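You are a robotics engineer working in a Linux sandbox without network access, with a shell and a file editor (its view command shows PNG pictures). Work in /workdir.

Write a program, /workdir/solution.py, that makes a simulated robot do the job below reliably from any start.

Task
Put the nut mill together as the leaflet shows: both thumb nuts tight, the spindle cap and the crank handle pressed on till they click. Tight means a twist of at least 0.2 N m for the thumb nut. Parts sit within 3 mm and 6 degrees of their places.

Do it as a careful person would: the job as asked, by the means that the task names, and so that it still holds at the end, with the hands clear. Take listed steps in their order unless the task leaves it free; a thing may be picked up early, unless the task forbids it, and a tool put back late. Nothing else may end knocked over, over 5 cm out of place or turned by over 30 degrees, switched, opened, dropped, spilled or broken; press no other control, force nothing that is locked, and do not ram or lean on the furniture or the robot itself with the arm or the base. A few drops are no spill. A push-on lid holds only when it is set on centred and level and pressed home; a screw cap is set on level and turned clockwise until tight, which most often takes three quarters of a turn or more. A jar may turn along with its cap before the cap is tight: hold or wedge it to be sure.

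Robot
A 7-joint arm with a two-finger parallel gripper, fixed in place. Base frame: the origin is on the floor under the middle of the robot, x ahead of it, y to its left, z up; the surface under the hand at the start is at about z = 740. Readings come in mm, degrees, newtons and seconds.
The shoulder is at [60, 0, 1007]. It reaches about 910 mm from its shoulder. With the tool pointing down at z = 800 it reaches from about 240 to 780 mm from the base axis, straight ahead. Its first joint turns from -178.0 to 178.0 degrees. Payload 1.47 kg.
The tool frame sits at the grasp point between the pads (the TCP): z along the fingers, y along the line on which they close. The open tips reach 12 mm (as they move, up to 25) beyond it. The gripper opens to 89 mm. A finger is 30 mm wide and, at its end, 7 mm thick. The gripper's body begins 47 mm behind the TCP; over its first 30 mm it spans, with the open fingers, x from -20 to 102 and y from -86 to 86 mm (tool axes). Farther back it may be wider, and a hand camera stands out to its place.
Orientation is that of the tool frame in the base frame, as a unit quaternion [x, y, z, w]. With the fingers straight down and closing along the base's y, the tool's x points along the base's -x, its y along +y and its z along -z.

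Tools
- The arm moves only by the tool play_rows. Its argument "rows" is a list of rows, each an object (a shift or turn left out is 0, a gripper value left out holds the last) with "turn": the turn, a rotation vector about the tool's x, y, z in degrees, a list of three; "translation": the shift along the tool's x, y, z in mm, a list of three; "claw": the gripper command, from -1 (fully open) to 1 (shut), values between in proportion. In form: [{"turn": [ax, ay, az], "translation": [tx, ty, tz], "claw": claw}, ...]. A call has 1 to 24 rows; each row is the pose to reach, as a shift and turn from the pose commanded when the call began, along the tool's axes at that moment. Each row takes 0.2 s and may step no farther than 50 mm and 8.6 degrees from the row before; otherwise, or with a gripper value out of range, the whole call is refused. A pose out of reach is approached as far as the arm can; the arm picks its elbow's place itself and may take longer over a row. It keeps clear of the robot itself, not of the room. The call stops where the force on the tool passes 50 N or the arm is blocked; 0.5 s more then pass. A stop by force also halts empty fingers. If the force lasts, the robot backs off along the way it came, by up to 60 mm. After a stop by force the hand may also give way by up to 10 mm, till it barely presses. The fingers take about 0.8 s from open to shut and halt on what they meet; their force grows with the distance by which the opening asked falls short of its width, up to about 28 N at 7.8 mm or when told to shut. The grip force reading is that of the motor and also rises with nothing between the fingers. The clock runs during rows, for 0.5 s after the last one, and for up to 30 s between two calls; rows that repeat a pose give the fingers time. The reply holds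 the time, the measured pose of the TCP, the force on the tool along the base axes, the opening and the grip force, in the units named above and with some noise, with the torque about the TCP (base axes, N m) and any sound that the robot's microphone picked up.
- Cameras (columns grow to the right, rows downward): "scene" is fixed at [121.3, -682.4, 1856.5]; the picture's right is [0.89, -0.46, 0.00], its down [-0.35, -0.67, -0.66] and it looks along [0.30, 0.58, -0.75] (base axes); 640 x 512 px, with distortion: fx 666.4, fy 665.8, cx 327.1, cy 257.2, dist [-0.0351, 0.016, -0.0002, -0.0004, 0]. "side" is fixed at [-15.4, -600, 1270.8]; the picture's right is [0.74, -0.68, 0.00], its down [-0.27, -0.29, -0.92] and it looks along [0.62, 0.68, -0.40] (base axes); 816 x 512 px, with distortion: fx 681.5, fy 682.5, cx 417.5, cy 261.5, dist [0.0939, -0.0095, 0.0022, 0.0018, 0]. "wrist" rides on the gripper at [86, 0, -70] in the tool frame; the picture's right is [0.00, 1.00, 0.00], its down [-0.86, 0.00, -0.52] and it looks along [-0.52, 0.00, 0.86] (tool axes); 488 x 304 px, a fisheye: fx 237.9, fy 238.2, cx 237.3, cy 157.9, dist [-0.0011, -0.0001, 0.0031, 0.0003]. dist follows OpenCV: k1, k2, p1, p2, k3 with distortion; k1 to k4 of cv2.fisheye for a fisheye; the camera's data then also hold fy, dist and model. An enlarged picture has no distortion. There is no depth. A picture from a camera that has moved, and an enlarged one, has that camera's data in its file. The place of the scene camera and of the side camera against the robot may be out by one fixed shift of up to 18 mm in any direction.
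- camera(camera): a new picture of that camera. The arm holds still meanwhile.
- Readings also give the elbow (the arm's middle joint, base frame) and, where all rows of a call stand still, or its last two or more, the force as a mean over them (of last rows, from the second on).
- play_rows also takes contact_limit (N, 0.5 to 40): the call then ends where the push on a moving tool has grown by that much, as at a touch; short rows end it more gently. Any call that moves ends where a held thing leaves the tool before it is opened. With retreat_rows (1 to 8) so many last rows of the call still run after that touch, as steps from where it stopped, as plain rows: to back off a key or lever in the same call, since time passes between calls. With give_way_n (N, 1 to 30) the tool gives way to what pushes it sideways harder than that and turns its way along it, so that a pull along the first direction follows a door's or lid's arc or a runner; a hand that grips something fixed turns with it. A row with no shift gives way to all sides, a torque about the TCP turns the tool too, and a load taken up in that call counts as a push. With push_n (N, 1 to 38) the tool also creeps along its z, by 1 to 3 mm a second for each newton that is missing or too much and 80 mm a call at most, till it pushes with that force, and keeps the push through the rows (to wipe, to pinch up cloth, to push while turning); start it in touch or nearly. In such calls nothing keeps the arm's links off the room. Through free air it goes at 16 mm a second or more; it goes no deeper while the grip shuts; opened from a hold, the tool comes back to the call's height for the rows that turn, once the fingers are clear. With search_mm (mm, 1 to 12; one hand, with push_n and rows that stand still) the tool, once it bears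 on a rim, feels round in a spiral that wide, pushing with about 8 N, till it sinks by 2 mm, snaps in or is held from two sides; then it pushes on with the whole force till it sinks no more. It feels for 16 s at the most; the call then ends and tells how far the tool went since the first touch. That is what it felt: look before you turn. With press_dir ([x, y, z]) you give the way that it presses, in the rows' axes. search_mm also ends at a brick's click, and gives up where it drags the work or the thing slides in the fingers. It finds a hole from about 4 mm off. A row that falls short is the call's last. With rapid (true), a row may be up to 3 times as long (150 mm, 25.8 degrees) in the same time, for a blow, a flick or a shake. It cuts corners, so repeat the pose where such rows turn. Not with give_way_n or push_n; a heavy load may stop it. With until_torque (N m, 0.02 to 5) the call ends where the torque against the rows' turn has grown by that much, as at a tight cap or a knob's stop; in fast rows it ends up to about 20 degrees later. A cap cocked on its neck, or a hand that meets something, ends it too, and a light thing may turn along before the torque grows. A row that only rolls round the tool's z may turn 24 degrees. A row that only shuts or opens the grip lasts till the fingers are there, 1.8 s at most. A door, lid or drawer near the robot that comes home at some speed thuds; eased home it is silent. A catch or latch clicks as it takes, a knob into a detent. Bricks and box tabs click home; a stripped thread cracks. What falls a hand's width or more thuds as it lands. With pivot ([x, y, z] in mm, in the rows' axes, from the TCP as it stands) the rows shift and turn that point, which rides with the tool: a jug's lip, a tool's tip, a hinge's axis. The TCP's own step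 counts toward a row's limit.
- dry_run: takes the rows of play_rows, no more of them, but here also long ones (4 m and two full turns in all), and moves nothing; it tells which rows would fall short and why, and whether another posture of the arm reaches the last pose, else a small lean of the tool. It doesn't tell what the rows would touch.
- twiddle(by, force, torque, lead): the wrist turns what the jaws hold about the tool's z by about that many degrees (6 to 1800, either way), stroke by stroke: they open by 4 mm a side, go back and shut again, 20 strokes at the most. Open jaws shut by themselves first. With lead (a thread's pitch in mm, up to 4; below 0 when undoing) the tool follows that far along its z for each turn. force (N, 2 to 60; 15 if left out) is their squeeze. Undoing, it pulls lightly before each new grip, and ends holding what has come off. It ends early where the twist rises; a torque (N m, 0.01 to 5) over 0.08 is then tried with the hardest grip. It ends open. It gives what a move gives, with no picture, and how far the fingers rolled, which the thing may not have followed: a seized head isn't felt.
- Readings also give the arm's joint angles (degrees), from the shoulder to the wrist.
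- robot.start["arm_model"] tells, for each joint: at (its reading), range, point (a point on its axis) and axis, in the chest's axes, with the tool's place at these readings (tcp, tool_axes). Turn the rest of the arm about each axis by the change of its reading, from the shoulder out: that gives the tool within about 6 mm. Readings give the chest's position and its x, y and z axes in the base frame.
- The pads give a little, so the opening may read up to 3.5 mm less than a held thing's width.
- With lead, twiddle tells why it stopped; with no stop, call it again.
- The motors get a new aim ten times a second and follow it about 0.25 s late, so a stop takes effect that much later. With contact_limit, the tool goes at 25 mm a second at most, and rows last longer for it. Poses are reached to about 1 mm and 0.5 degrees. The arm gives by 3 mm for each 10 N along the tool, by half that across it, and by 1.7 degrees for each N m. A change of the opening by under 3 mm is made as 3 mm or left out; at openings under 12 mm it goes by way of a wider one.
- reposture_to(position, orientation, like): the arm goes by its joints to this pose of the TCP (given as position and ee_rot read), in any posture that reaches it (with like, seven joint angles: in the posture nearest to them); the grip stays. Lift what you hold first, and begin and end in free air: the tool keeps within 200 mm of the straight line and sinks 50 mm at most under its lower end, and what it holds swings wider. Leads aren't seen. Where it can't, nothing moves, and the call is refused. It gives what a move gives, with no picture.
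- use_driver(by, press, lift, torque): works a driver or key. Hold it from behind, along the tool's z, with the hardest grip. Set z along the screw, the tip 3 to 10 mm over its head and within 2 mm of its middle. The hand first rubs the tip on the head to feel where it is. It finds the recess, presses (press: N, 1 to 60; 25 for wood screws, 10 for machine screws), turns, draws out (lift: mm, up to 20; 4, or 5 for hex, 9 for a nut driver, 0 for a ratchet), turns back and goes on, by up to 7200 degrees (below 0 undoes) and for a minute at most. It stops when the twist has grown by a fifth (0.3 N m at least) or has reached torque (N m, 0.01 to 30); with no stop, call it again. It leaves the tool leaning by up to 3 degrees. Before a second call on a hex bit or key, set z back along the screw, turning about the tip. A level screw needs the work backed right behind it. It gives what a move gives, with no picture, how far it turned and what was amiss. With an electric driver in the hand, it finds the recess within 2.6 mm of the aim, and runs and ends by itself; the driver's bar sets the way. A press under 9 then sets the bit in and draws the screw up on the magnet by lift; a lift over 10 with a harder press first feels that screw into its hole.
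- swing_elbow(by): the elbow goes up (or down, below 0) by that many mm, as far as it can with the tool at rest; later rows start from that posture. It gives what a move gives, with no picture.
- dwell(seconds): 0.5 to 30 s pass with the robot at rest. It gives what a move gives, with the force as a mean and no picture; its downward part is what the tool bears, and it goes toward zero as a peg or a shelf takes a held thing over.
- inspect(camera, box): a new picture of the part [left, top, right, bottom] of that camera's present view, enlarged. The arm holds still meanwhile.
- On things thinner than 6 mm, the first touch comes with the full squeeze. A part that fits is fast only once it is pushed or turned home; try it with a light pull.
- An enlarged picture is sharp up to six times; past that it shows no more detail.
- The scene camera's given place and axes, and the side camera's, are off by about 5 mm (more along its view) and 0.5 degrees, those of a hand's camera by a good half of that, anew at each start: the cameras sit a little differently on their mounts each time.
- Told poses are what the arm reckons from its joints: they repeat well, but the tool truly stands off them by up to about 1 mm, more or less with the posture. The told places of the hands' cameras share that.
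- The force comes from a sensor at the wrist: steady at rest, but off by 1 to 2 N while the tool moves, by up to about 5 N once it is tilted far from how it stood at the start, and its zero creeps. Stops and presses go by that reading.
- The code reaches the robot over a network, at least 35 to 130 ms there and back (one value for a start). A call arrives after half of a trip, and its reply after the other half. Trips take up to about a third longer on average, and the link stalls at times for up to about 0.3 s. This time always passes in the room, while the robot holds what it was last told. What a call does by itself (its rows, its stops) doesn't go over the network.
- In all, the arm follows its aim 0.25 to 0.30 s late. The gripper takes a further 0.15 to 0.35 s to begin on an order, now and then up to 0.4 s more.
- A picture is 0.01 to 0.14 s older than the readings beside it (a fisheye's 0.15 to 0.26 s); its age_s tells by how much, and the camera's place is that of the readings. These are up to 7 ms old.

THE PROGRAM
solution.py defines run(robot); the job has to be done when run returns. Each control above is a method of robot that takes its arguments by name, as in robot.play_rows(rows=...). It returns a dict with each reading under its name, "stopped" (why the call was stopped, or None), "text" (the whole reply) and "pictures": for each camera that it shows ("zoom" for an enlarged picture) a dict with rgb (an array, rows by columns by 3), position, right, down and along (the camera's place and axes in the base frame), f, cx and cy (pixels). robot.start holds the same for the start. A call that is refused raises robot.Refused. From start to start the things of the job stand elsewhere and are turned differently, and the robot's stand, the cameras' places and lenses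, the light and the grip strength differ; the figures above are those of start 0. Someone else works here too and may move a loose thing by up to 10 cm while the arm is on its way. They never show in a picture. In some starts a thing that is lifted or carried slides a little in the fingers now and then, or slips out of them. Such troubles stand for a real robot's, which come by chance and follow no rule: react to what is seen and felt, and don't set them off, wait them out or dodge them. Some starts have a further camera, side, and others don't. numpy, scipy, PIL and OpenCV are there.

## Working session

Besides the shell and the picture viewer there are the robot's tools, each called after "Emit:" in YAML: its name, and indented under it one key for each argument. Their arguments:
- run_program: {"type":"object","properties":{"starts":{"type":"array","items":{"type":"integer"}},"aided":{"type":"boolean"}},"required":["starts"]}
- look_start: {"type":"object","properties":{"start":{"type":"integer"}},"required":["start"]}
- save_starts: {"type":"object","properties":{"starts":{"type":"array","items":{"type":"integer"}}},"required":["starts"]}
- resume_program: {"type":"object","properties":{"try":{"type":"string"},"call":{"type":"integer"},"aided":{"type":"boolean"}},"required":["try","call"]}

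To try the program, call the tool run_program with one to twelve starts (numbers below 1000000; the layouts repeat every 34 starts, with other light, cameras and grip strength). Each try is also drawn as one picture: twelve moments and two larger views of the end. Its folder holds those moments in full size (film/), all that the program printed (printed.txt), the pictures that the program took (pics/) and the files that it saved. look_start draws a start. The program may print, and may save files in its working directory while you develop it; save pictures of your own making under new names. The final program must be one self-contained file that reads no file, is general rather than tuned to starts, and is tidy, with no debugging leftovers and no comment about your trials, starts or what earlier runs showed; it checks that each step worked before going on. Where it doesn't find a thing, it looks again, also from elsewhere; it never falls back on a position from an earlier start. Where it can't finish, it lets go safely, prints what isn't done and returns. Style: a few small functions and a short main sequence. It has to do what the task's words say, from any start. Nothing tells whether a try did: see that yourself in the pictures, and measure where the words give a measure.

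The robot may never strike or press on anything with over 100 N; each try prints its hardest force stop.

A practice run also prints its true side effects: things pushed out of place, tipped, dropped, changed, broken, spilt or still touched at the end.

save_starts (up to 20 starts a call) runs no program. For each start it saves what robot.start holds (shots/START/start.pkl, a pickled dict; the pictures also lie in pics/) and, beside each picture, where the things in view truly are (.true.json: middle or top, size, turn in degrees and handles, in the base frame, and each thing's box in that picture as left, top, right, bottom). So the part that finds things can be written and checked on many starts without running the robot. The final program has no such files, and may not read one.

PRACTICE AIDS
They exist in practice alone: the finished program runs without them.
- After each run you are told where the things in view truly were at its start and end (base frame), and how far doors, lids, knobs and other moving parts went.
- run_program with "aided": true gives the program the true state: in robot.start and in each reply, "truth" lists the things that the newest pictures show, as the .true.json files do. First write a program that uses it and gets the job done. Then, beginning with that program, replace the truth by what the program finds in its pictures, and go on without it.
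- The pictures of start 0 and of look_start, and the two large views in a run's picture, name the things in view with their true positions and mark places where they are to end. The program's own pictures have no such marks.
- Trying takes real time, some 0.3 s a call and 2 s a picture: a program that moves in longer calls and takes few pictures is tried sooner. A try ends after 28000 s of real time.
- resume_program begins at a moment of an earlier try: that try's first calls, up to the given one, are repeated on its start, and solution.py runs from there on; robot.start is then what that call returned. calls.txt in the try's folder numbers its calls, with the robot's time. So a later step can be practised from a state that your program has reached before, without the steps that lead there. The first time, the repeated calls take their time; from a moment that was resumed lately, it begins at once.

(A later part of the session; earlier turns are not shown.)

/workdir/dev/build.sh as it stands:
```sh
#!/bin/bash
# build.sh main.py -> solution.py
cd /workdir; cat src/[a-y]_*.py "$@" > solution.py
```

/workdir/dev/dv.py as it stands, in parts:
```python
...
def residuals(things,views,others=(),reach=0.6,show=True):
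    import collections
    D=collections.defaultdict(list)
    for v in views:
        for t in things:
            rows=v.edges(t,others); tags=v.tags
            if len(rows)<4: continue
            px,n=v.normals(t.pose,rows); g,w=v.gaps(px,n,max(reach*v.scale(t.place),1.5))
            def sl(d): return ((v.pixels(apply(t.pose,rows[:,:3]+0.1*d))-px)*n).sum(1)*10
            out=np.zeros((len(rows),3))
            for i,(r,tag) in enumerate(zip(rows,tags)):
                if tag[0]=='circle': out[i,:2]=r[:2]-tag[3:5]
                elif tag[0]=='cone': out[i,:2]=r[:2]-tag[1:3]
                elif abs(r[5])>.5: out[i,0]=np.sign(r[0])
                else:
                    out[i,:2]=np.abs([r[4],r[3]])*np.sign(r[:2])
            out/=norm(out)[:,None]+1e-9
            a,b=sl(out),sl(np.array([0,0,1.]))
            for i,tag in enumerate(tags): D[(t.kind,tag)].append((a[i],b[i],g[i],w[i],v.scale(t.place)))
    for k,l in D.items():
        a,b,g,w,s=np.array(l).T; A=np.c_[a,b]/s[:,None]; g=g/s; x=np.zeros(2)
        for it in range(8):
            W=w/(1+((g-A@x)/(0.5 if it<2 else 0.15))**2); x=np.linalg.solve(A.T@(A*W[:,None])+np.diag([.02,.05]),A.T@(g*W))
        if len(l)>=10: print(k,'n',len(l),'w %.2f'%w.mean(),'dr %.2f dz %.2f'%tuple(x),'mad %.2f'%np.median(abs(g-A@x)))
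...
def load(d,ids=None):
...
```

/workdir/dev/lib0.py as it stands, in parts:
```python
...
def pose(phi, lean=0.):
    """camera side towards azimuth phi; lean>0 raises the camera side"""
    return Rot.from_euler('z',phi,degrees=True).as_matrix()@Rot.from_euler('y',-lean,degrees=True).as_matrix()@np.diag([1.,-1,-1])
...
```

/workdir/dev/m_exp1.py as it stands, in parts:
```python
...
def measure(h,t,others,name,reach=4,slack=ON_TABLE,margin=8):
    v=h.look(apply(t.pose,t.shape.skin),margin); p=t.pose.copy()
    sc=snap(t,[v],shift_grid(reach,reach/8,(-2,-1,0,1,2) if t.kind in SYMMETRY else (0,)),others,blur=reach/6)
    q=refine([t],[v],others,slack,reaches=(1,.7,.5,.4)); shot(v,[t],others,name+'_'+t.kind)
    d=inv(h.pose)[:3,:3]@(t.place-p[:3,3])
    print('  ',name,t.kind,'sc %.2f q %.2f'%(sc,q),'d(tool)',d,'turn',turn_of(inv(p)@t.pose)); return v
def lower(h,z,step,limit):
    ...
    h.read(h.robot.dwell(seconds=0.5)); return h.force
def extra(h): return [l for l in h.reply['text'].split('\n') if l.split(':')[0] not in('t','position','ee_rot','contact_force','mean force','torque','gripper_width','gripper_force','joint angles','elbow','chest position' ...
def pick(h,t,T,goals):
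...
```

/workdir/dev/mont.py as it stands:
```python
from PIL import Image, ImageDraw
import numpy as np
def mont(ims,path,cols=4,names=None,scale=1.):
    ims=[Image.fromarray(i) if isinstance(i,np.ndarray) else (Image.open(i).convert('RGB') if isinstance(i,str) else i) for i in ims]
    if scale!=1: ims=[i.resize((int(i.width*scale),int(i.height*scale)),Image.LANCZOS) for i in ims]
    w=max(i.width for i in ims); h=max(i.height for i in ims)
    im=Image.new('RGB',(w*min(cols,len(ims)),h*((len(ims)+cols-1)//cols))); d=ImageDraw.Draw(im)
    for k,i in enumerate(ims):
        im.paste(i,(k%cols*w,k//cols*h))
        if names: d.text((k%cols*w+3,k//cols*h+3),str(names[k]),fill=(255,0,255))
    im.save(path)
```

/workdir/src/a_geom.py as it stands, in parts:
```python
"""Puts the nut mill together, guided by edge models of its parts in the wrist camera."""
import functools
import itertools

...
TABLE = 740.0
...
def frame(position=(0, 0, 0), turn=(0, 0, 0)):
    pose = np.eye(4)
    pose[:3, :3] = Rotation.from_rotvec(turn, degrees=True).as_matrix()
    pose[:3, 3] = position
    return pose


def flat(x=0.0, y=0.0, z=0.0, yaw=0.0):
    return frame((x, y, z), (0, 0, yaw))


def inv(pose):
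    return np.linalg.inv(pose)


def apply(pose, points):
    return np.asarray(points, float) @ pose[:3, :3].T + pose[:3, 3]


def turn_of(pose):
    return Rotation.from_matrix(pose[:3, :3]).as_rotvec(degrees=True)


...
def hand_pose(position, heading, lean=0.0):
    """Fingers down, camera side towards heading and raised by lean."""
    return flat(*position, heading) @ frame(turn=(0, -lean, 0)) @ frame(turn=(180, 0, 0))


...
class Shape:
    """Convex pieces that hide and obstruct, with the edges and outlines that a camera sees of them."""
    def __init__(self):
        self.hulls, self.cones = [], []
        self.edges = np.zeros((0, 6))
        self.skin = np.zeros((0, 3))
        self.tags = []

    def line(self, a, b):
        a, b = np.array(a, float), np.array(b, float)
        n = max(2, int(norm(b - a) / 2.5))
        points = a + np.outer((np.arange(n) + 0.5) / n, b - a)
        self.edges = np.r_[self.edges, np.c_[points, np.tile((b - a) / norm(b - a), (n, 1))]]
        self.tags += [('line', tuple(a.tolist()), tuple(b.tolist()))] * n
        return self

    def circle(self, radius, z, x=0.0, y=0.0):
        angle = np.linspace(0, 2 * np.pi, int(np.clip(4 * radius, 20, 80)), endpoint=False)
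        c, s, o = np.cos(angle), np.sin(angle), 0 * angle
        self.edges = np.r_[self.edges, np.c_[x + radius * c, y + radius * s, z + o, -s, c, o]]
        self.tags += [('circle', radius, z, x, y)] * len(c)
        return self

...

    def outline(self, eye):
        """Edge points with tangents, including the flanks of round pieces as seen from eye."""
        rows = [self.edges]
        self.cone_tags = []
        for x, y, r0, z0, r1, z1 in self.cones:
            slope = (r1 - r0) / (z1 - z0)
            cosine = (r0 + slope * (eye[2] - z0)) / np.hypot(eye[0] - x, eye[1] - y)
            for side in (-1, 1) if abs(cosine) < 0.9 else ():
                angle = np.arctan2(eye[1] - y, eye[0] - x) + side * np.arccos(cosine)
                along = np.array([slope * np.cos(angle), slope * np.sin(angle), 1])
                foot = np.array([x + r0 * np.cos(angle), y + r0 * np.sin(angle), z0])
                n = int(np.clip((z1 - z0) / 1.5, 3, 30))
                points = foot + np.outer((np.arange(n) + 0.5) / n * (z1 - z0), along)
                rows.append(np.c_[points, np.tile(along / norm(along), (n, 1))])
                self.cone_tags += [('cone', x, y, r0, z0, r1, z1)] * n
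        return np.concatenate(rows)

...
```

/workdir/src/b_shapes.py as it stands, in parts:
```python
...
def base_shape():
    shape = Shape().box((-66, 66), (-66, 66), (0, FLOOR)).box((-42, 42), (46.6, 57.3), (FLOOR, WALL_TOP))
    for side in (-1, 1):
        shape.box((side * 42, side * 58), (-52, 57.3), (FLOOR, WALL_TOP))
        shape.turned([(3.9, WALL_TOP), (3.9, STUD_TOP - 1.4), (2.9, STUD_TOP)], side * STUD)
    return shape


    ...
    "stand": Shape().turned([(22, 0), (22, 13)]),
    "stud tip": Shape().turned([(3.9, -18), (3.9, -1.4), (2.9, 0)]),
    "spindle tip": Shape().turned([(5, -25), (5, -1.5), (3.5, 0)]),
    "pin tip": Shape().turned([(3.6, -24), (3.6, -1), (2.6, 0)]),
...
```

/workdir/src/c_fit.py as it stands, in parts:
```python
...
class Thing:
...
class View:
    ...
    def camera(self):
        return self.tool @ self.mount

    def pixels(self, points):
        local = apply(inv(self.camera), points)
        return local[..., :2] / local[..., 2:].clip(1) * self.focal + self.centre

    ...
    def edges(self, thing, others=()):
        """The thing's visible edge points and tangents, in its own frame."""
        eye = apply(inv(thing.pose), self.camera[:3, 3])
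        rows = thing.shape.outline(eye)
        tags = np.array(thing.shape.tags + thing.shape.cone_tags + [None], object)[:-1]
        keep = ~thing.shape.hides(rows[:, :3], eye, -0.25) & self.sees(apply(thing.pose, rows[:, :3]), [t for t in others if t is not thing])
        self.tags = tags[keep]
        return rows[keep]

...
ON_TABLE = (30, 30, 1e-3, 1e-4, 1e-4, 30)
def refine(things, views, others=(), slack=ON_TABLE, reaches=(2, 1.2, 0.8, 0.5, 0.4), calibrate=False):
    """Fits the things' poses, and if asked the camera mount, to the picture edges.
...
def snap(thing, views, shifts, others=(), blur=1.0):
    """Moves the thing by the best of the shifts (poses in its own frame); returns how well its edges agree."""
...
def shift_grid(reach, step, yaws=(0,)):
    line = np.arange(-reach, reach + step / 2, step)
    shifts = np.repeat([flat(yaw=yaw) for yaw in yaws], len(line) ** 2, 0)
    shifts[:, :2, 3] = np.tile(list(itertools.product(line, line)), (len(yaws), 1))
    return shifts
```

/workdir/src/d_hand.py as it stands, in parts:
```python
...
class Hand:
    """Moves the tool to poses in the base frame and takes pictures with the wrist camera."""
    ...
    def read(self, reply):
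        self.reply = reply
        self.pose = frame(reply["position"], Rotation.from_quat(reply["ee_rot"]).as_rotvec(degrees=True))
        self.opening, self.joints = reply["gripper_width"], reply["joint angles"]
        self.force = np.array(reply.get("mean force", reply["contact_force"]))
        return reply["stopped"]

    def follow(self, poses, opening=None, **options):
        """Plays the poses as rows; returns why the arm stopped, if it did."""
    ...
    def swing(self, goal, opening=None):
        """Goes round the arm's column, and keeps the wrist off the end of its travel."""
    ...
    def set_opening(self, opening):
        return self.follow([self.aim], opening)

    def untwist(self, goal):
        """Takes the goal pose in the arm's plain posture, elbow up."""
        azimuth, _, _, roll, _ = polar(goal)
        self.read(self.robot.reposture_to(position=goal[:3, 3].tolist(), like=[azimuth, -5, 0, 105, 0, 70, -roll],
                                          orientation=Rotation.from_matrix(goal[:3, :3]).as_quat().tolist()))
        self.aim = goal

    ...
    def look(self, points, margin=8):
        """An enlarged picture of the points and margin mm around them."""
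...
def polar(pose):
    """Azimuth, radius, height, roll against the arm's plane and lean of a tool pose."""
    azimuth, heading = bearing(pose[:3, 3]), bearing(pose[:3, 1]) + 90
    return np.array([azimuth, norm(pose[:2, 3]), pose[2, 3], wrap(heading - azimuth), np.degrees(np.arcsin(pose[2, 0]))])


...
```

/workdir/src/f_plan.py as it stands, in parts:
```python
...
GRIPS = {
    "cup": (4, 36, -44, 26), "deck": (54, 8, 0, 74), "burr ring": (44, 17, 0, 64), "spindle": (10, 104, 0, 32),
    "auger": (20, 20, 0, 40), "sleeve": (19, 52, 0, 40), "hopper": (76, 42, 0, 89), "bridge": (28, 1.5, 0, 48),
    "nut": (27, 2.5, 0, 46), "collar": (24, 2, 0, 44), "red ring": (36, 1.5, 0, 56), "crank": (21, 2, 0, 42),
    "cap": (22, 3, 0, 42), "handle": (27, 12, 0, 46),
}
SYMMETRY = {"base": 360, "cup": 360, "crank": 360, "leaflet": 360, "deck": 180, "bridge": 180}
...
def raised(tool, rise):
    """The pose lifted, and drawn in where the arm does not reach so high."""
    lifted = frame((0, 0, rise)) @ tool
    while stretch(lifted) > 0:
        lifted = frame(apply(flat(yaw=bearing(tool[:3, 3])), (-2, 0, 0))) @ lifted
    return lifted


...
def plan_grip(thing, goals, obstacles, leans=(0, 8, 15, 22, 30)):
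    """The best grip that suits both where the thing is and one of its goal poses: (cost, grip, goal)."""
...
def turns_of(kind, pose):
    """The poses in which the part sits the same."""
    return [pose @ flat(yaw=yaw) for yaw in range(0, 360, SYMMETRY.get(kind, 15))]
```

```bash
cd /workdir; cat runs/007_start0/printed.txt | cut -c1-260; ls runs/007_start0 runs/007_start0/film
```

```text
cup plan 3.95 [ 36.22 521.11 799.99  71.78   0.  ] [ 15.1  490.76 809.99  73.9    0.  ]
   over cup sc 0.71 q 0.62 d(tool) [ 0.22 -1.78  0.  ] turn [ 0.   -0.   -0.14]
   at cup sc 0.72 q 0.84 d(tool) [-0.05  0.12 -0.  ] turn [ 0.  -0.   0.3]
   grip None 4.9 26.8 [-0.07 -0.37  0.78] in tool [-0.2  43.82 60.33]
   lifted None 4.9 [ 0.03 -0.01 -0.56] []
   high base sc 0.71 q 0.91 d(tool) [0.49 0.54 0.  ] turn [ 0.   -0.    0.17]
   held cup sc 0.62 q 0.67 d(tool) [ 0.81  1.24 -0.02] turn [0.01 0.03 0.3 ]
   low base sc 0.66 q 0.88 d(tool) [0.23 0.13 0.  ] turn [-0.   -0.   -0.04]
   err [-0.24  0.08  0.  ] [-0.24 -0.22]
    to 58 None z 59.9 xy [0.36 0.08] f [-1.58 -0.08  4.46] tq [-0.06, -0.29, -0.01] 5.6 []
    to 14 None z 15.3 xy [-0.34  0.38] f [-2.3   0.11  4.13] tq [0.04, -0.3, 0.03] 10.8 []
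    to 7 None z 8.2 xy [-0.14 -0.22] f [-2.18  0.28  3.73] tq [0.05, -0.26, 0.02] 11.2 []
   after cup sc 0.47 q 0.56 d(tool) [ 3.43 -2.08  0.  ] turn [ 0.   -0.   -0.43]
    in base [-3.58 -1.65  8.51] [([517.0, 129.0, 825.0], [740.0, 910.0], 0, -91.0), ([512.0, 130.0, 794.0], [739.0, 849.0], 40, -91.0)]
deck plan 4.76 [ 23.84 739.95 769.64  36.16   0.  ] [ 13.85 534.01 833.64  45.29  -0.  ]
   over deck sc 0.69 q 0.84 d(tool) [ 0.33  0.34 -0.  ] turn [ 0.   -0.   -0.38]
   at deck sc 0.66 q 0.80 d(tool) [-0.04 -0.1  -0.  ] turn [ 0.   -0.   -0.09]
   grip None 53.2 26.9 [-0.16 -0.64  0.7 ] in tool [-0.16 -0.23 29.7 ]
   lifted None 53.2 [ 0.25 -0.27 -3.89] []
   high base sc 0.69 q 0.94 d(tool) [-0.61 -0.32 -0.  ] turn [ 0.   -0.    0.05]
   held deck sc 0.69 q 0.86 d(tool) [0.07 2.28 0.03] turn [ 0.34 -0.02  0.92]
   low base sc 0.72 q 0.95 d(tool) [ 0.11 -0.01  0.  ] turn [ 0. -0. -0.]
   err [-0.29 -0.03 -0.  ] [-0.19 -0.23]
    to 164 None z 164.0 xy [ 0.11 -0.33] f [-0.23 -0.18  0.27] tq [0.07, -0.01, 0.01] 53.2 []
    to 120 None z 119.7 xy [ 0.81 -0.13] f [-0.11 -0.08  0.08] tq [0.02, 0.04, 0.0] 53.2 []
    to 68 stopped in row 5: the force on the tool changed by as much as was asked; the commanded pose now lies on the row's line, as far along as the tool got z 109.3 xy [ 0.01 -0.53] f [-0.63  0.15  1.85] tq [-0.03, 0.05, -0.01] 53.2 []
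   after deck sc 0.49 q 0.54 d(tool) [ 1.34 -1.88 -0.  ] turn [ 0.   -0.   -0.09]
    in base [ -1.72  -0.76 109.27] [([517.0, 129.0, 825.0], [740.0, 910.0], 0, -91.0), ([514.0, 128.0, 853.0], [828.0, 878.0], 16, -91.0)]
burr ring plan 21.65 [ 11.58 398.92 780.06 -45.58   0.  ] [ 13.83 533.41 850.06 -74.65   0.  ]
   over burr ring sc 0.61 q 0.86 d(tool) [0.1  0.02 0.  ] turn [ 0.  0. -0.]
   at burr ring sc 0.72 q 0.90 d(tool) [ 0.   -0.02 -0.  ] turn [ 0.  0. -0.]
   grip None 43.8 28.0 [-0.02 -0.14  0.27] in tool [-0.15  0.17 40.1 ]
   lifted None 43.8 [ 0.1  -0.38 -1.44] []
   high base sc 0.68 q 0.90 d(tool) [0.09 0.23 0.  ] turn [-0.  0. -0.]
   held burr ring sc 0.19 q 0.39 d(tool) [2.94 0.12 0.13] turn [-0.2  -0.21  0.  ]
   low base sc 0.63 q 0.87 d(tool) [-0.   -0.19  0.  ] turn [ 0.   -0.   -0.13]
   err [6.63 0.95 0.  ] [4.53 1.65]
    to 80 stopped in row 6: the force on the tool changed by as much as was asked; the commanded pose now lies on the row's line, as far along as the tool got z 102.5 xy [3.83 3.25] f [ -1.96   3.03 -17.73] tq [0.07, 0.09, -0.05] 42.7 []
   after burr ring sc 0.45 q 0.00 d(tool) [2.11 3.68 0.02] turn [-0.  0.  0.]
    in base [  0.11   3.05 102.54] [([516.0, 129.0, 825.0], [740.0, 910.0], 0, -91.0), ([508.0, 127.0, 869.0], [843.0, 895.0], 41, -157.0)]
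spindle plan 1.7 [ 14.94 744.99 875.32   2.06   0.  ] [ 13.82 533.4  932.32   0.23  -0.  ]
   over spindle sc 0.54 q 0.66 d(tool) [ 0.14 -0.04  0.  ] turn [-0. -0.  0.]
   at spindle sc 0.53 q 0.70 d(tool) [ 0.02 -0.26 -0.  ] turn [-0. -0.  0.]
   grip None 9.4 27.7 [-0.03 -0.41  0.17] in tool [ -1.08  -1.43 128.5 ]
   lifted None 9.4 [-0.02 -0.16 -1.6 ] []
   high base sc 0.59 q 0.89 d(tool) [0.08 0.36 0.  ] turn [ 0.   -0.    0.05]
   held spindle sc 0.24 q 0.43 d(tool) [-1.51 -2.43 -0.  ] turn [-0.09  0.05 -0.  ]
   low base sc 0.58 q 0.87 d(tool) [ 0.15 -0.3   0.  ] turn [ 0.   -0.    0.04]
   err [4.   0.61 0.  ] [ 1.2  -0.19]
    to 85 stopped in row 16: the force on the tool changed by as much as was asked; the commanded pose now lies on the row's line, as far along as the tool got z 101.8 xy [ 0.9  -0.89] f [ -1.16  -1.27 -13.56] tq [0.07, -0.02, 0.0] 9.4 []
   after spindle sc 0.08 q 0.23 d(tool) [2.31 3.35 0.02] turn [-0.  0.  0.]
    in base [  2.67   7.42 101.94] [([516.0, 129.0, 825.0], [740.0, 910.0], 0, -91.0), ([681.0, 99.0, 753.0], [731.0, 775.0], 91, -101.0)]
runs/007_start0:
calls.txt
film
film.png
o001_over_cup.png
o002_at_cup.png
o003_high_base.png
o004_held_cup.png
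o005_low_base.png
o006_after_cup.png
o007_over_deck.png
o008_at_deck.png
o009_high_base.png
o010_held_deck.png
o011_low_base.png
o012_after_deck.png
o013_over_burr_ring.png
o014_at_burr_ring.png
o015_high_base.png
o016_held_burr_ring.png
o017_low_base.png
o018_after_burr_ring.png
o019_over_spindle.png
o020_at_spindle.png
o021_high_base.png
o022_held_spindle.png
o023_low_base.png
o024_after_spindle.png
pics
printed.txt
solution.py

runs/007_start0/film:
00_0s.png
01_18s.png
02_29s.png
03_48s.png
04_63s.png
05_74s.png
06_92s.png
07_102s.png
08_123s.png
09_143s.png
10_160s.png
11_172s.png
```

View /workdir/start0/pics/000_scene.png

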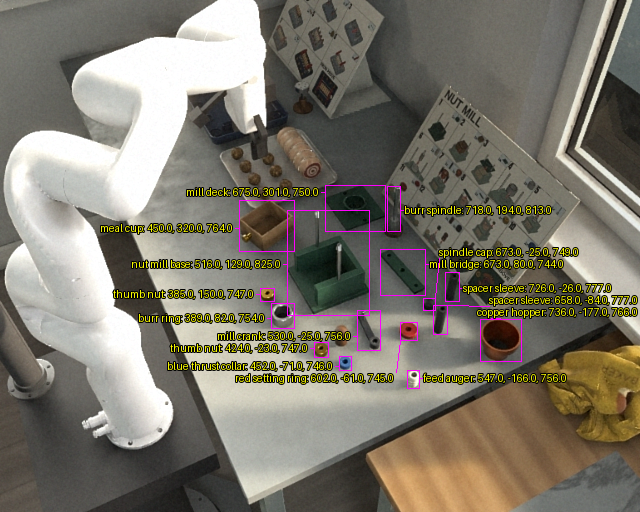

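```bash
cd /workdir; python3 -c "
import sys,glob; sys.path.insert(0,'dev')
from mont import *
f=sorted(glob.glob('runs/007_start0/o0*.png'))
mont(f[:6]+f[8:11],'pics/m1.png',3,[x[-22:] for x in f[:6]+f[8:11]])
mont(f[12:17]+f[18:22],'pics/m2.png',3,[x[-22:] for x in f[12:17]+f[18:22]])
"
```

```text
(no output)
```

View /workdir/pics/m1.png

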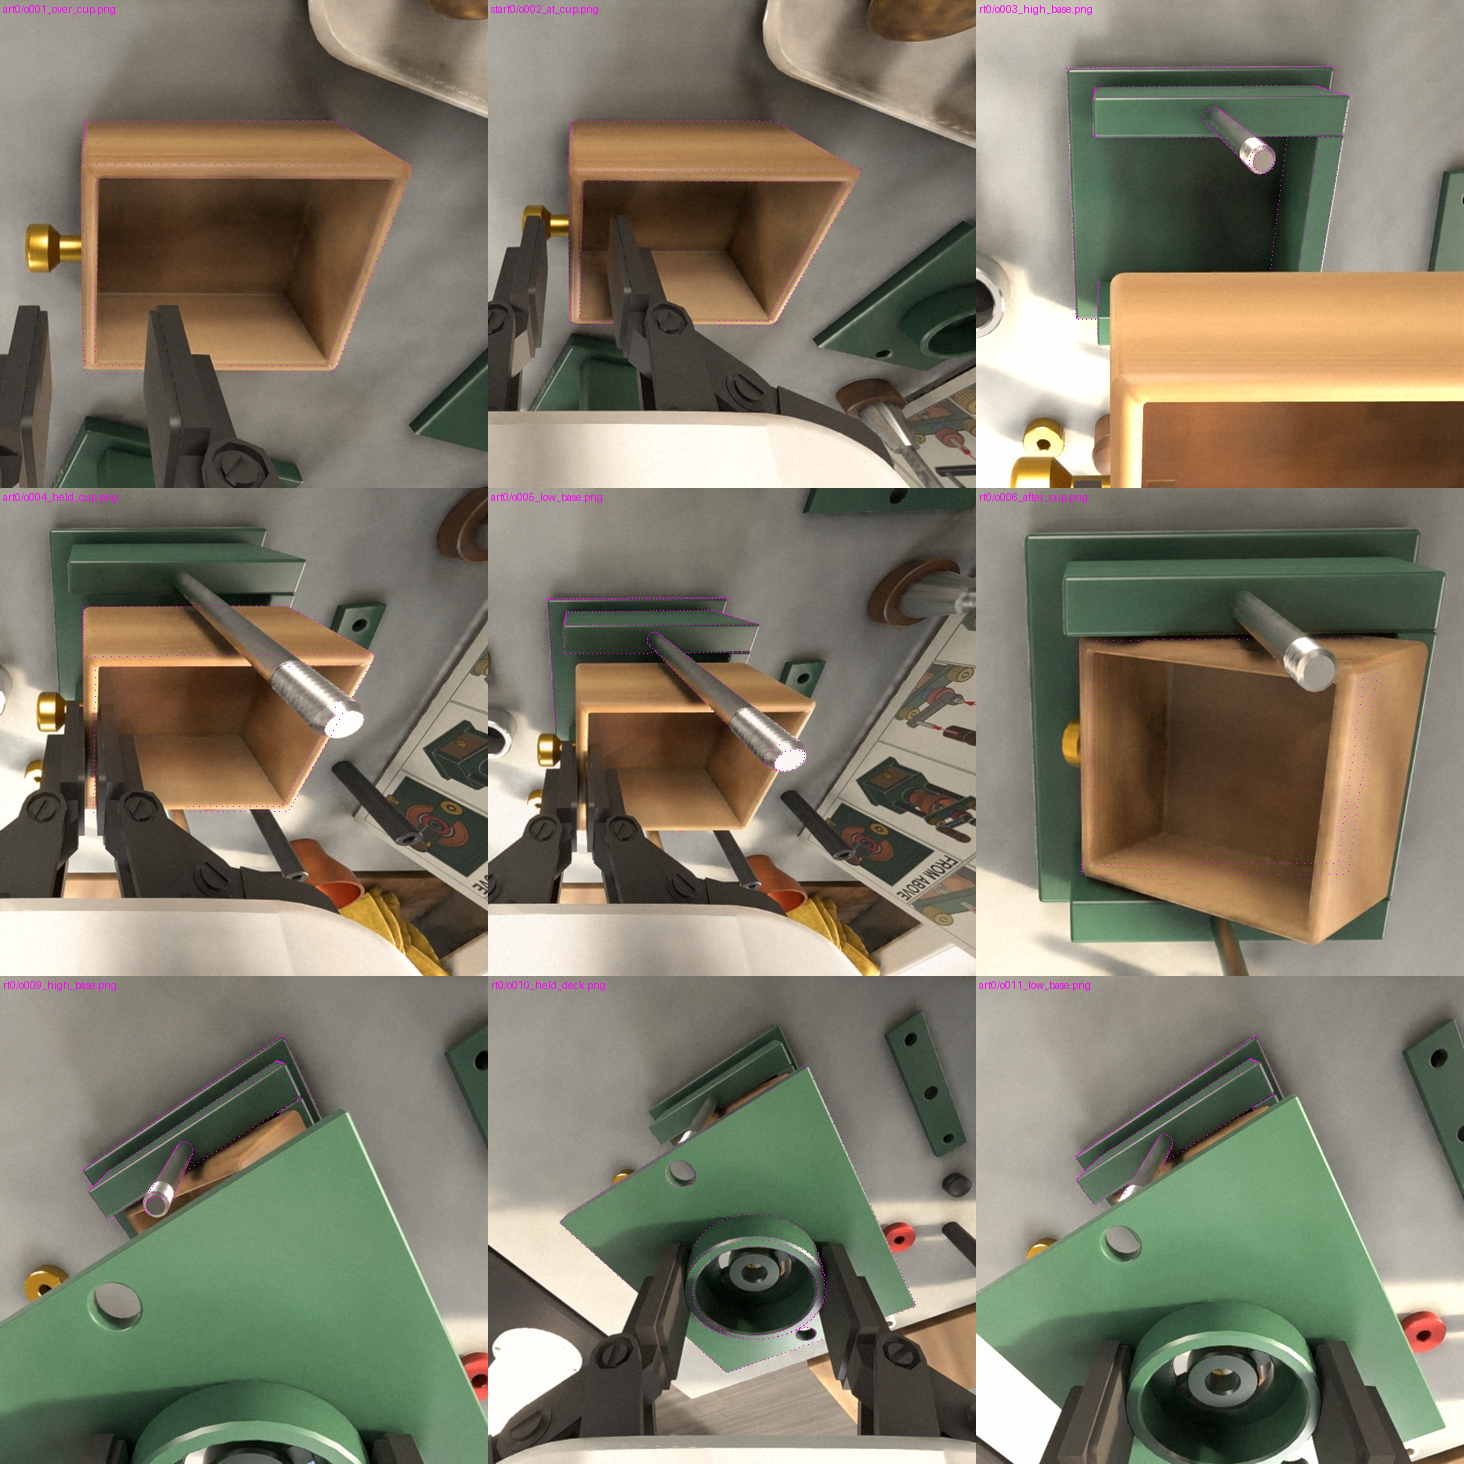

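View /workdir/pics/m2.png

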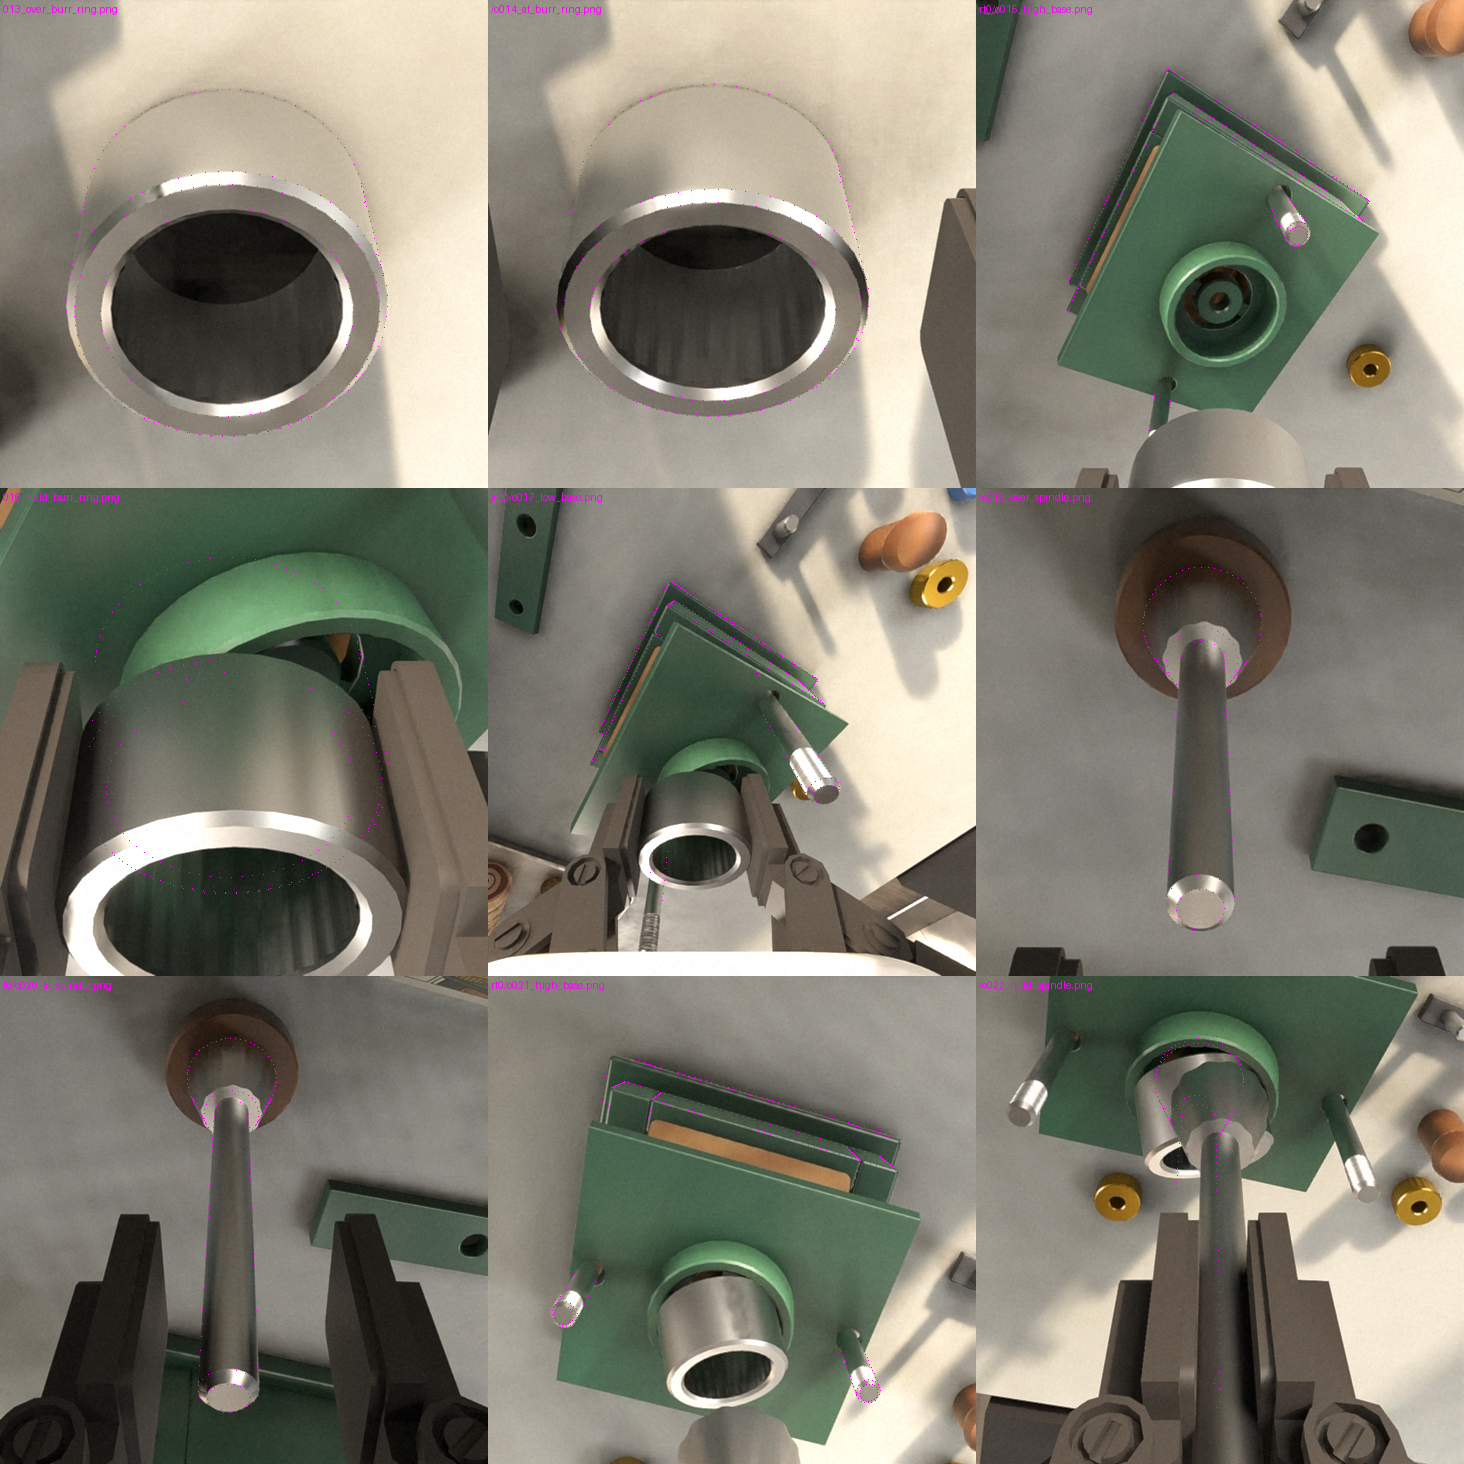

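```bash
cd /workdir; python3 - <<'E'
import json,glob
seen={}
for f in glob.glob('shots/0/pics/*.true.json'):
    for t in json.load(open(f))['things']: seen[t['name']]=t
for k,t in seen.items(): print(k,t['size'],{a:b for a,b in t.items() if a not in('name','size','centre','box','yaw','tilt','foot_top_z')})
E
head -30 runs/007_start0/calls.txt | cut -c1-200; ls -la --time-style=full-iso runs/007_start0/pics | sed -n '4p;$p'; ls -la --time-style=full-iso runs/007_start0/solution.py runs/006_start0/printed.txt runs/006_start8/printed.txt runs/006_start0/solution.py; ls pics | head -80
```

```text
nut mill base [132.0, 132.0, 170.0] {}
meal cup [80.0, 114.0, 48.0] {}
mill deck [116.0, 104.0, 21.0] {}
burr ring [44.0, 44.0, 28.0] {}
burr spindle [29.0, 29.0, 132.0] {}
feed auger [19.0, 19.0, 32.0] {}
copper hopper [76.0, 76.0, 52.0] {}
spacer sleeve [19.0, 18.0, 74.0] {}
mill bridge [128.0, 28.0, 8.0] {}
blue thrust collar [24.0, 24.0, 12.0] {}
red setting ring [36.0, 36.0, 11.0] {}
mill crank [86.0, 21.0, 33.0] {}
thumb nut [27.0, 26.0, 14.0] {}
spindle cap [22.0, 22.0, 18.0] {}
1 3.6 s reposture_to
2 7.3 s play_rows
3 9.3 s play_rows
4 10.1 s play_rows
5 10.2 s inspect
6 11.3 s play_rows
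7 13.1 s play_rows
8 14.0 s play_rows
9 14.1 s inspect
10 15.8 s play_rows
11 16.9 s dwell
12 18.3 s play_rows
13 20.3 s play_rows
14 21.4 s dwell
15 23.2 s play_rows
16 24.1 s play_rows
17 24.2 s inspect
18 26.5 s play_rows
19 27.4 s play_rows
20 27.5 s inspect
21 27.8 s inspect
22 29.4 s play_rows
23 30.4 s dwell
24 31.7 s play_rows
25 34.3 s play_rows
26 35.4 s dwell
27 38.2 s play_rows
28 39.3 s dwell
29 42.1 s play_rows
30 43.2 s dwell
-rw-r--r-- 1 agent agent    276 1970-01-01 00:00:00.000000000 +0000 000_scene.json
-rw-r--r-- 1 agent agent 533282 1970-01-01 00:00:00.000000000 +0000 157_scene.png
-rw-r--r-- 1 agent agent   291 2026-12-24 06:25:38.301621323 +0000 runs/006_start0/printed.txt
-rw-r--r-- 1 agent agent 22044 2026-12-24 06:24:39.712586374 +0000 runs/006_start0/solution.py
-rw-r--r-- 1 agent agent   293 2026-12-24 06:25:37.249621371 +0000 runs/006_start8/printed.txt
-rw-r--r-- 1 agent agent 31688 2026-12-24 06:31:36.555171466 +0000 runs/007_start0/solution.py
m1.png
m2.png
```

```bash
cd /workdir; python3 - <<'E'
import re
p='src/a_geom.py'; s=open(p).read()
s=s.replace("import functools\n","import collections\nimport functools\n")
s=s.replace("        self.tags = []\n","        self.tags = []  # dev\n")
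s=s.replace("tuple(b.tolist()))] * n\n","tuple(b.tolist()))] * n  # dev\n").replace("[('circle', radius, z, x, y)] * len(c)\n","[('circle', radius, z, x, y)] * len(c)  # dev\n")
s=s.replace("        self.cone_tags = []\n","        self.cone_tags = []  # dev\n").replace("r0, z0, r1, z1)] * n\n","r0, z0, r1, z1)] * n  # dev\n")
s=s.replace('''    def outline(self, eye):''','''    def add(self, other, pose):
        """Joins an upright shape on."""
        self.hulls += [planes @ inv(pose) for planes in other.hulls]
        self.edges = np.r_[self.edges, np.c_[apply(pose, other.edges[:, :3]), other.edges[:, 3:] @ pose[:3, :3].T]]
        self.skin = np.r_[self.skin, apply(pose, other.skin)]
        self.tags += other.tags  # dev
        for x, y, r0, z0, r1, z1 in other.cones:
            x, y, rise = apply(pose, (x, y, 0))
            self.cones.append((x, y, r0, z0 + rise, r1, z1 + rise))
        return self

    @property
    def top(self):
        return self.skin[:, 2].max()

    def outline(self, eye):''')
open(p,'w').write(s)
p='src/c_fit.py'; s=open(p).read()
s=s.replace("[None], object)[:-1]\n","[None], object)[:-1]  # dev\n").replace("self.tags = tags[keep]\n","self.tags = tags[keep]  # dev\n")
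open(p,'w').write(s)
E
cat > dev/common.py <<'E'
import pickle, json, os
from PIL import Image
np.set_printoptions(precision=2, suppress=True, linewidth=200)
NAMES={'nut mill base':'base','meal cup':'cup','mill deck':'deck','burr ring':'burr ring','burr spindle':'spindle','feed auger':'auger','copper hopper':'hopper','spacer sleeve':'sleeve','mill bridge':'bridge','blue thrust collar':'collar','red setting ring':'red ring','mill crank':'crank','thumb nut':'nut','spindle cap':'cap','handle':'handle'}
def from_truth(t):
    k=NAMES[t['name']]; off={'cup':(0,11,0),'crank':(-32.75,0,0)}.get(k,(0,0,0))
    return Thing(k,flat(t['centre'][0],t['centre'][1],t['foot_top_z'][0],t['yaw'])@frame(off))
CALLS=[0]
class Counted:
    def __init__(s,r): s.r=r; s.start=r.start; s.Refused=r.Refused
    def __getattr__(s,n):
        def f(**k):
            out=getattr(s.r,n)(**k); CALLS[0]+=1; return out
        return f
def shot(view,things,others,name):
    im=np.clip(np.exp(view.image)-20,0,255).astype(np.uint8).copy()
    for t in things:
        rows=view.edges(t,others)
        for u,v in view.pixels(apply(t.pose,rows[:,:3])): im[int(round(v)),int(round(u))]=(255,0,255)
    Image.fromarray(im).save('o%03d_%s.png'%(CALLS[0],name.replace(' ','_')))
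def extra(h): return [l for l in h.reply['text'].split('\n') if l.split(':')[0] not in('t','position','ee_rot','contact_force','mean force','torque','gripper_width','gripper_force','joint angles','elbow','chest position','chest axes') and not l.startswith('joints allow')]
def log(*a): print('[%d]'%CALLS[0],*[('%.2f'%x if isinstance(x,float) else x) for x in a],flush=True)
E
cat > dev/m_exp2.py <<'E'

def measure(h,t,others,name,reach=4,slack=ON_TABLE,margin=8):
    v=h.look(apply(t.pose,t.shape.skin),margin); p=t.pose.copy()
    sc=snap(t,[v],shift_grid(reach,reach/8,(-2,-1,0,1,2) if t.kind in SYMMETRY else (0,)),others,blur=reach/6)
    q=refine([t],[v],others,slack,reaches=(1,.7,.5,.4)); shot(v,[t],others,name+'_'+t.kind)
    d=inv(h.pose)[:3,:3]@(t.place-p[:3,3])
    log('  ',name,t.kind,'sc %.2f q %.2f'%(sc,q),'d(tool)',d,'turn',turn_of(inv(p)@t.pose)); return v
def still(h):
    h.read(h.robot.dwell(seconds=0.5)); return h.force
def truths(h,kinds): return [(NAMES[x['name']],x['centre'],x['foot_top_z'],x['tilt'],x['yaw']) for x in h.robot.camera(camera='scene')['truth'] if NAMES.get(x['name']) in kinds]
def up(p,z): return frame((0,0,z))@p
def pick(h,t,T,goals):
    O=[x for x in T if x is not t]
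    cost,grip,goal=plan_grip(t,goals,O); log(t.kind,'plan',round(cost,2),polar(t.pose@grip),polar(goal@grip))
    w,low,_,op=GRIPS[t.kind]; top=t.shape.top
    h.swing(raised(t.pose@grip,TABLE+290-(t.pose@grip)[2,3]),op)
    j=np.array(h.joints); e=h.reply['elbow']; h.read(h.robot.swing_elbow(by=100)); log('   elbow',j,e,'->',np.array(h.joints),h.reply['elbow'],extra(h))
    measure(h,t,O,'high')
    h.line(raised(t.pose@grip,top-low+30)); h.line(up(t.pose@grip,top-low+8))
    st=h.line(t.pose@grip,4,contact_limit=6); h.follow([h.aim])
    measure(h,t,O,'at',2)
    held=inv(h.pose)@t.pose
    h.set_opening(0); f=still(h); log('   grip',st,h.opening,h.reply['gripper_force'],f,'in tool',held[:3,3])
    measure(h,t,O,'gripped',3); held=inv(h.pose)@t.pose
    base=h.aim
    h.line(raised(base,30),8); st=h.follow([raised(base,r) for r in np.arange(60,TABLE+260-t.place[2],30)]); log('   lifted',st,h.opening,still(h),extra(h))
    t.pose=h.pose@held
    return held,goal
def place(h,t,T,held,goal,entry,tip=None,fwd=0):
    b=T[0]; local=inv(b.pose)@goal; local=frame((0,-fwd,0))@local
    tool=goal@inv(held); h.swing(up(tool,h.aim[2,3]-tool[2,3])); h.follow([h.aim])
    t.pose=h.pose@held; measure(h,b,T,'high')
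    tool=b.pose@local@inv(held); h.line(up(tool,entry-local[2,3]+(36 if tip else 14))); h.follow([h.aim])
    t.pose=h.pose@held; measure(h,t,(),'held',2,slack=(3,3,.3,1,1,3)); held=inv(h.pose)@t.pose
    measure(h,b,T,'low',2); goal=b.pose@local
    if tip:
        p=Thing(tip[0],flat(*goal[:2,3],TABLE+tip[1])); measure(h,p,[t],'tip',4,margin=14); goal[:2,3]=p.place[:2]
    tool=goal@inv(held); z0=tool[2,3]-local[2,3]
    h.line(up(tool,entry-local[2,3]+8),8); f0=still(h); fix=inv(h.pose)@h.aim
    log('   err',(h.pose-h.aim)[:3,3],turn_of(fix))
    h.line(up(tool,entry-local[2,3]+3)@fix,2); log('   err2',(h.pose-tool)[:2,3],turn_of(inv(h.pose)@tool))
    return held,tool,z0,f0
def report(h,tool,z0,f0,name,st): x=extra(h); log('   ',name,st and st[:60],'z %.1f'%(h.pose[2,3]-z0),'xy',(h.pose-tool)[:2,3],'f',still(h)-f0,'tq',h.reply['torque'],h.opening,x)
def sink(h,tool,z0,f0,zs):
    for z,step,*lim in zs:
        st=h.line(up(h.aim,z0+z-h.aim[2,3]),step,contact_limit=lim[0] if lim else 6); report(h,tool,z0,f0,'to %g'%z,st)
        if st: return st
def leave(h,t,T,held,goal):
    b=T[0]; t.pose=h.pose@held; w,low,_,op=GRIPS[t.kind]
    h.set_opening(min(op,w+12)); h.follow([h.aim]); base=h.aim
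    h.line(raised(base,40),8); h.follow([raised(base,r) for r in np.arange(60,TABLE+310-base[2,3],30)]+[raised(base,TABLE+310-base[2,3])]*2)
    t.pose=goal.copy(); measure(h,t,T,'after',3); log('    in base',(inv(b.pose)@t.pose)[:3,3],truths(h,(t.kind,'base')))
def start(robot):
    h=Hand(robot)
    T=[from_truth(t) for t in robot.start['truth']]+[Thing('handle',flat(471,-20,740)),Thing('leaflet',flat(762,102,740,-88.4))]
    T.append(Thing('stand',flat(*[t for t in T if t.kind=='spindle'][0].place[:2],740)))
    h.untwist(hand_pose((420,0,1060),0))
    h.mount[:]=frame((84.8,-3.56,-70.81))@frame(turn=turn_of(h.told_mount))@frame(turn=(.09,-.14,.13))
    for t in T[:16]: t.pose=frame((1.8,-1.9,0))@t.pose
    T[0].shape=base_shape()
    return h,T
ST=196
PLAN=[('cup',(0,0,10),64,None,[(58,1,3),(14,4,3),(10.7,.7)]),('deck',(0,0,64),170,None,[(164,1),(120,4),(68,4),(61,.7)]),
  ('burr ring',(0,0,70),85,None,[(80,1),(66,.7)]),('spindle',(0,0,64),98,None,[(85,1),(74,1),(58,.7)]),
  ('auger',(0,0,98),ST,('spindle tip',ST),[(ST-8,1),(115,4),(94,1)]),
  ('sleeve',(-50,0,70),170,('stud tip',170),[(162,1),(75,4),(66,1)]),('sleeve',(50,0,70),170,('stud tip',170),[(162,1),(75,4),(66,1)]),
  ('hopper',(0,0,85),ST,None,[(150,4),(105,3),(80,1)]),
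  ('bridge',(0,0,144),ST,None,[(ST-8,1),(174,3),(162,1),(148,3),(140,1)]),
  ('nut',(-50,0,152),170,('stud tip',170),[(148,1,4)])]
def step(h,T,k):
    kind,at,entry,tip,zs=PLAN[k]; b=T[0]
    t=[x for x in T if x.kind==kind][0]; local=frame(at)
    held,goal=pick(h,t,T,[up(g,{'auger':12,'hopper':12}.get(kind,0)) for g in turns_of(kind,b.pose@local)]); goal[2,3]=TABLE+at[2]; local=inv(b.pose)@goal
    held,tool,z0,f0=place(h,t,T,held,goal,entry,tip,5 if kind=='cup' else 0)
    sink(h,tool,z0,f0,zs)
    if kind=='cup':
        st=h.line(frame(b.pose[:3,1]*6)@h.aim,.7,contact_limit=3); report(h,tool,z0,f0,'slide',st)
    if kind=='nut': return
    leave(h,t,T,held,b.pose@local); T.remove(t); b.shape.add(t.shape,local)
def save(h,T):
    pickle.dump((CALLS[0],{k:v for k,v in h.__dict__.items() if k!='robot'},[(t.kind,t.pose,t.shape.__dict__) for t in T]),open('state%03d.pkl'%CALLS[0],'wb')); log('saved')
def restore(robot,f):
    CALLS[0],d,ts=pickle.load(open(f,'rb')); h=Hand.__new__(Hand); h.__dict__.update(d); h.robot=robot; T=[]
    for k,p,sd in ts:
        t=Thing(k,p)
        if k=='base': t.shape=Shape(); t.shape.__dict__.update(sd)
        T.append(t)
    return h,T
def run(robot):
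    robot=Counted(robot); h,T=start(robot)
    for k in range(len(PLAN)): step(h,T,k); save(h,T)
E
dev/build.sh dev/common.py dev/m_exp2.py; python3 -c "import solution"
```

```text
(no output)
```

Emit:
run_program:
  starts: [0]
  aided: true

```text
start 0: the program ran to its end; ended at 392 s after 325 calls; force stops 2, the hardest at 52 N; side effects: mill spindle is still touched; mill nut0 is still touched; picture: runs/008_start0/film.png
truly, at the start (base frame, mm): nut mill base middle [516.0, 129.0, 825.0], turned -91.0 degrees; meal cup middle [450.0, 320.0, 764.0], turned -72.0 degrees; mill deck middle [675.0, 301.0, 750.0], turned -90.0 degrees; burr ring middle [389.0, 82.0, 754.0], turned -139.0 degrees; burr spindle middle [718.0, 194.0, 813.0], turned -88.0 degrees; feed auger middle [547.0, -166.0, 756.0], turned -84.0 degrees; copper hopper middle [736.0, -177.0, 766.0], turned -127.0 degrees; spacer sleeve middle [658.0, -84.0, 777.0], turned -66.0 degrees; spacer sleeve middle [726.0, -26.0, 777.0], turned -116.0 degrees; mill bridge middle [673.0, 80.0, 744.0], turned -85.0 degrees; blue thrust collar middle [452.0, -71.0, 746.0], turned 178.0 degrees; red setting ring middle [602.0, -61.0, 745.0], turned 143.0 degrees; mill crank middle [530.0, -25.0, 756.0], turned 83.0 degrees; thumb nut middle [424.0, -23.0, 747.0], turned 171.0 degrees; thumb nut middle [385.0, 150.0, 747.0], turned 12.0 degrees; spindle cap middle [673.0, -25.0, 749.0], turned 26.0 degrees
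truly, at the end (base frame, mm): nut mill base middle [516.0, 130.0, 825.0], turned -92.0 degrees; meal cup middle [504.0, 130.0, 813.0], turned -91.0 degrees; mill deck middle [517.0, 131.0, 858.0], turned -91.0 degrees; burr ring middle [516.0, 134.0, 871.0], turned -138.0 degrees; burr spindle middle [511.0, 172.0, 908.0], turned -96.0 degrees; feed auger middle [624.0, -43.0, 749.0], turned -123.0 degrees; copper hopper middle [728.0, 39.0, 773.0], turned -109.0 degrees; spacer sleeve middle [610.0, 351.0, 749.0], turned -30.0 degrees; spacer sleeve middle [515.0, 81.0, 899.0], turned -11.0 degrees; mill bridge middle [613.0, 100.0, 744.0], turned -76.0 degrees; blue thrust collar middle [452.0, -71.0, 746.0], turned 178.0 degrees; red setting ring middle [602.0, -61.0, 745.0], turned 143.0 degrees; mill crank middle [530.0, -25.0, 756.0], turned 83.0 degrees; thumb nut middle [516.0, 174.0, 926.0], turned -91.0 degrees; thumb nut middle [385.0, 150.0, 747.0], turned 12.0 degrees; spindle cap middle [666.0, -19.0, 749.0], turned 28.0 degrees
   high base sc 0.34 q 0.57 d(tool) [-0.23  0.6  -0.01] turn [0. 0. 0.]
[286]    held bridge sc 0.25 q 0.50 d(tool) [-1.75  0.3  -0.1 ] turn [-0.33 -0.23 -1.78]
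[287]    low base sc 0.33 q 0.55 d(tool) [-0.05 -0.02 -0.  ] turn [ 0.    0.   -0.08]
[289]    err [-0.97  1.19  1.77] [-0.43 -0.34  0.49]
[290]    err2 [-0.37  0.49] [-0.19  0.23  0.01]
[292]     to 188 stopped in row 10: the force on the tool changed by as much  z 193.5 xy [-0.47  1.09] f [ 0.01  0.04 -2.92] tq [0.09, 0.04, 0.0] 28.00 ['stops so far: 2, the hardest at 52 N', "stopped in row 10: the force on the tool changed by as much as was asked; the commanded pose now lies on the row's line, as far along as the tool got"]
[297]    after bridge sc 0.20 q 0.36 d(tool) [1.79 2.94 0.03] turn [-0.    0.    1.82]
[298]     in base [ -1.89   2.89 144.  ] [('base', [517.0, 129.0, 825.0], [740.0, 910.0], 0, -91.0), ('bridge', [613.0, 100.0, 744.0], [740.0, 748.0], 0, -76.0)]
[298] saved
[298] nut plan 6.18 [ -3.35 426.53 766.85 -20.65   0.  ] [ 18.85 548.49 918.85  70.43  -0.  ]
[300]    elbow [-13.7 -22.3   7.9 128.5   3.5  73.4  16.8] [1.0, 22.0, 1298.0] -> [-13.6 -22.2   7.9 128.4   3.5  73.4  16.8] [1.0, 22.0, 1298.0] ['out of reach, approached as far as the arm can: row 1', 'stops so far: 2, the hardest at 52 N']
[301]    high nut sc 0.77 q 0.81 d(tool) [-0.4  0.7 -0. ] turn [ 0. -0. -0.]
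[306]    at nut sc 0.78 q 0.95 d(tool) [ 0.42 -0.34  0.  ] turn [-0. -0.  0.]
[308]    grip None 26.90 28.10 [-0.08 -0.14  0.62] in tool [ 0.72  0.42 25.5 ]
[309]    gripped nut sc 0.73 q 0.97 d(tool) [ 0.02  0.73 -0.  ] turn [-0. -0. -0.]
[312]    lifted None 26.90 [ 0.   -0.2  -0.48] ['stops so far: 2, the hardest at 52 N']
[315]    high base sc 0.30 q 0.52 d(tool) [ 0.11 -0.01  0.  ] turn [ 0.   -0.   -0.09]
[318]    held nut sc 0.30 q 0.74 d(tool) [-2.99  0.09 -0.17] turn [ 0.45 -1.36 -0.  ]
[319]    low base sc 0.28 q 0.49 d(tool) [ 0.14 -0.03  0.  ] turn [ 0.   -0.    0.02]
[320]    tip stud tip sc 0.44 q 0.90 d(tool) [ 0.47 -0.15  0.  ] turn [-0. -0. -0.]
[322]    err [-2.   -2.25  1.22] [-0.4  -0.29  0.09]
[323]    err2 [-1.7  -1.35] [-0.07  0.19 -0.07]
[325]     to 148 stopped in row 5: the force on the tool changed by as much a z 178.4 xy [-1.9  -1.25] f [ 3.26  2.87 -3.09] tq [0.03, 0.13, 0.08] 25.50 ['stops so far: 2, the hardest at 52 N', "stopped in row 5: the force on the tool changed by as much as was asked; the commanded pose now lies on the row's line, as far along as the tool got"]
[325] saved
```

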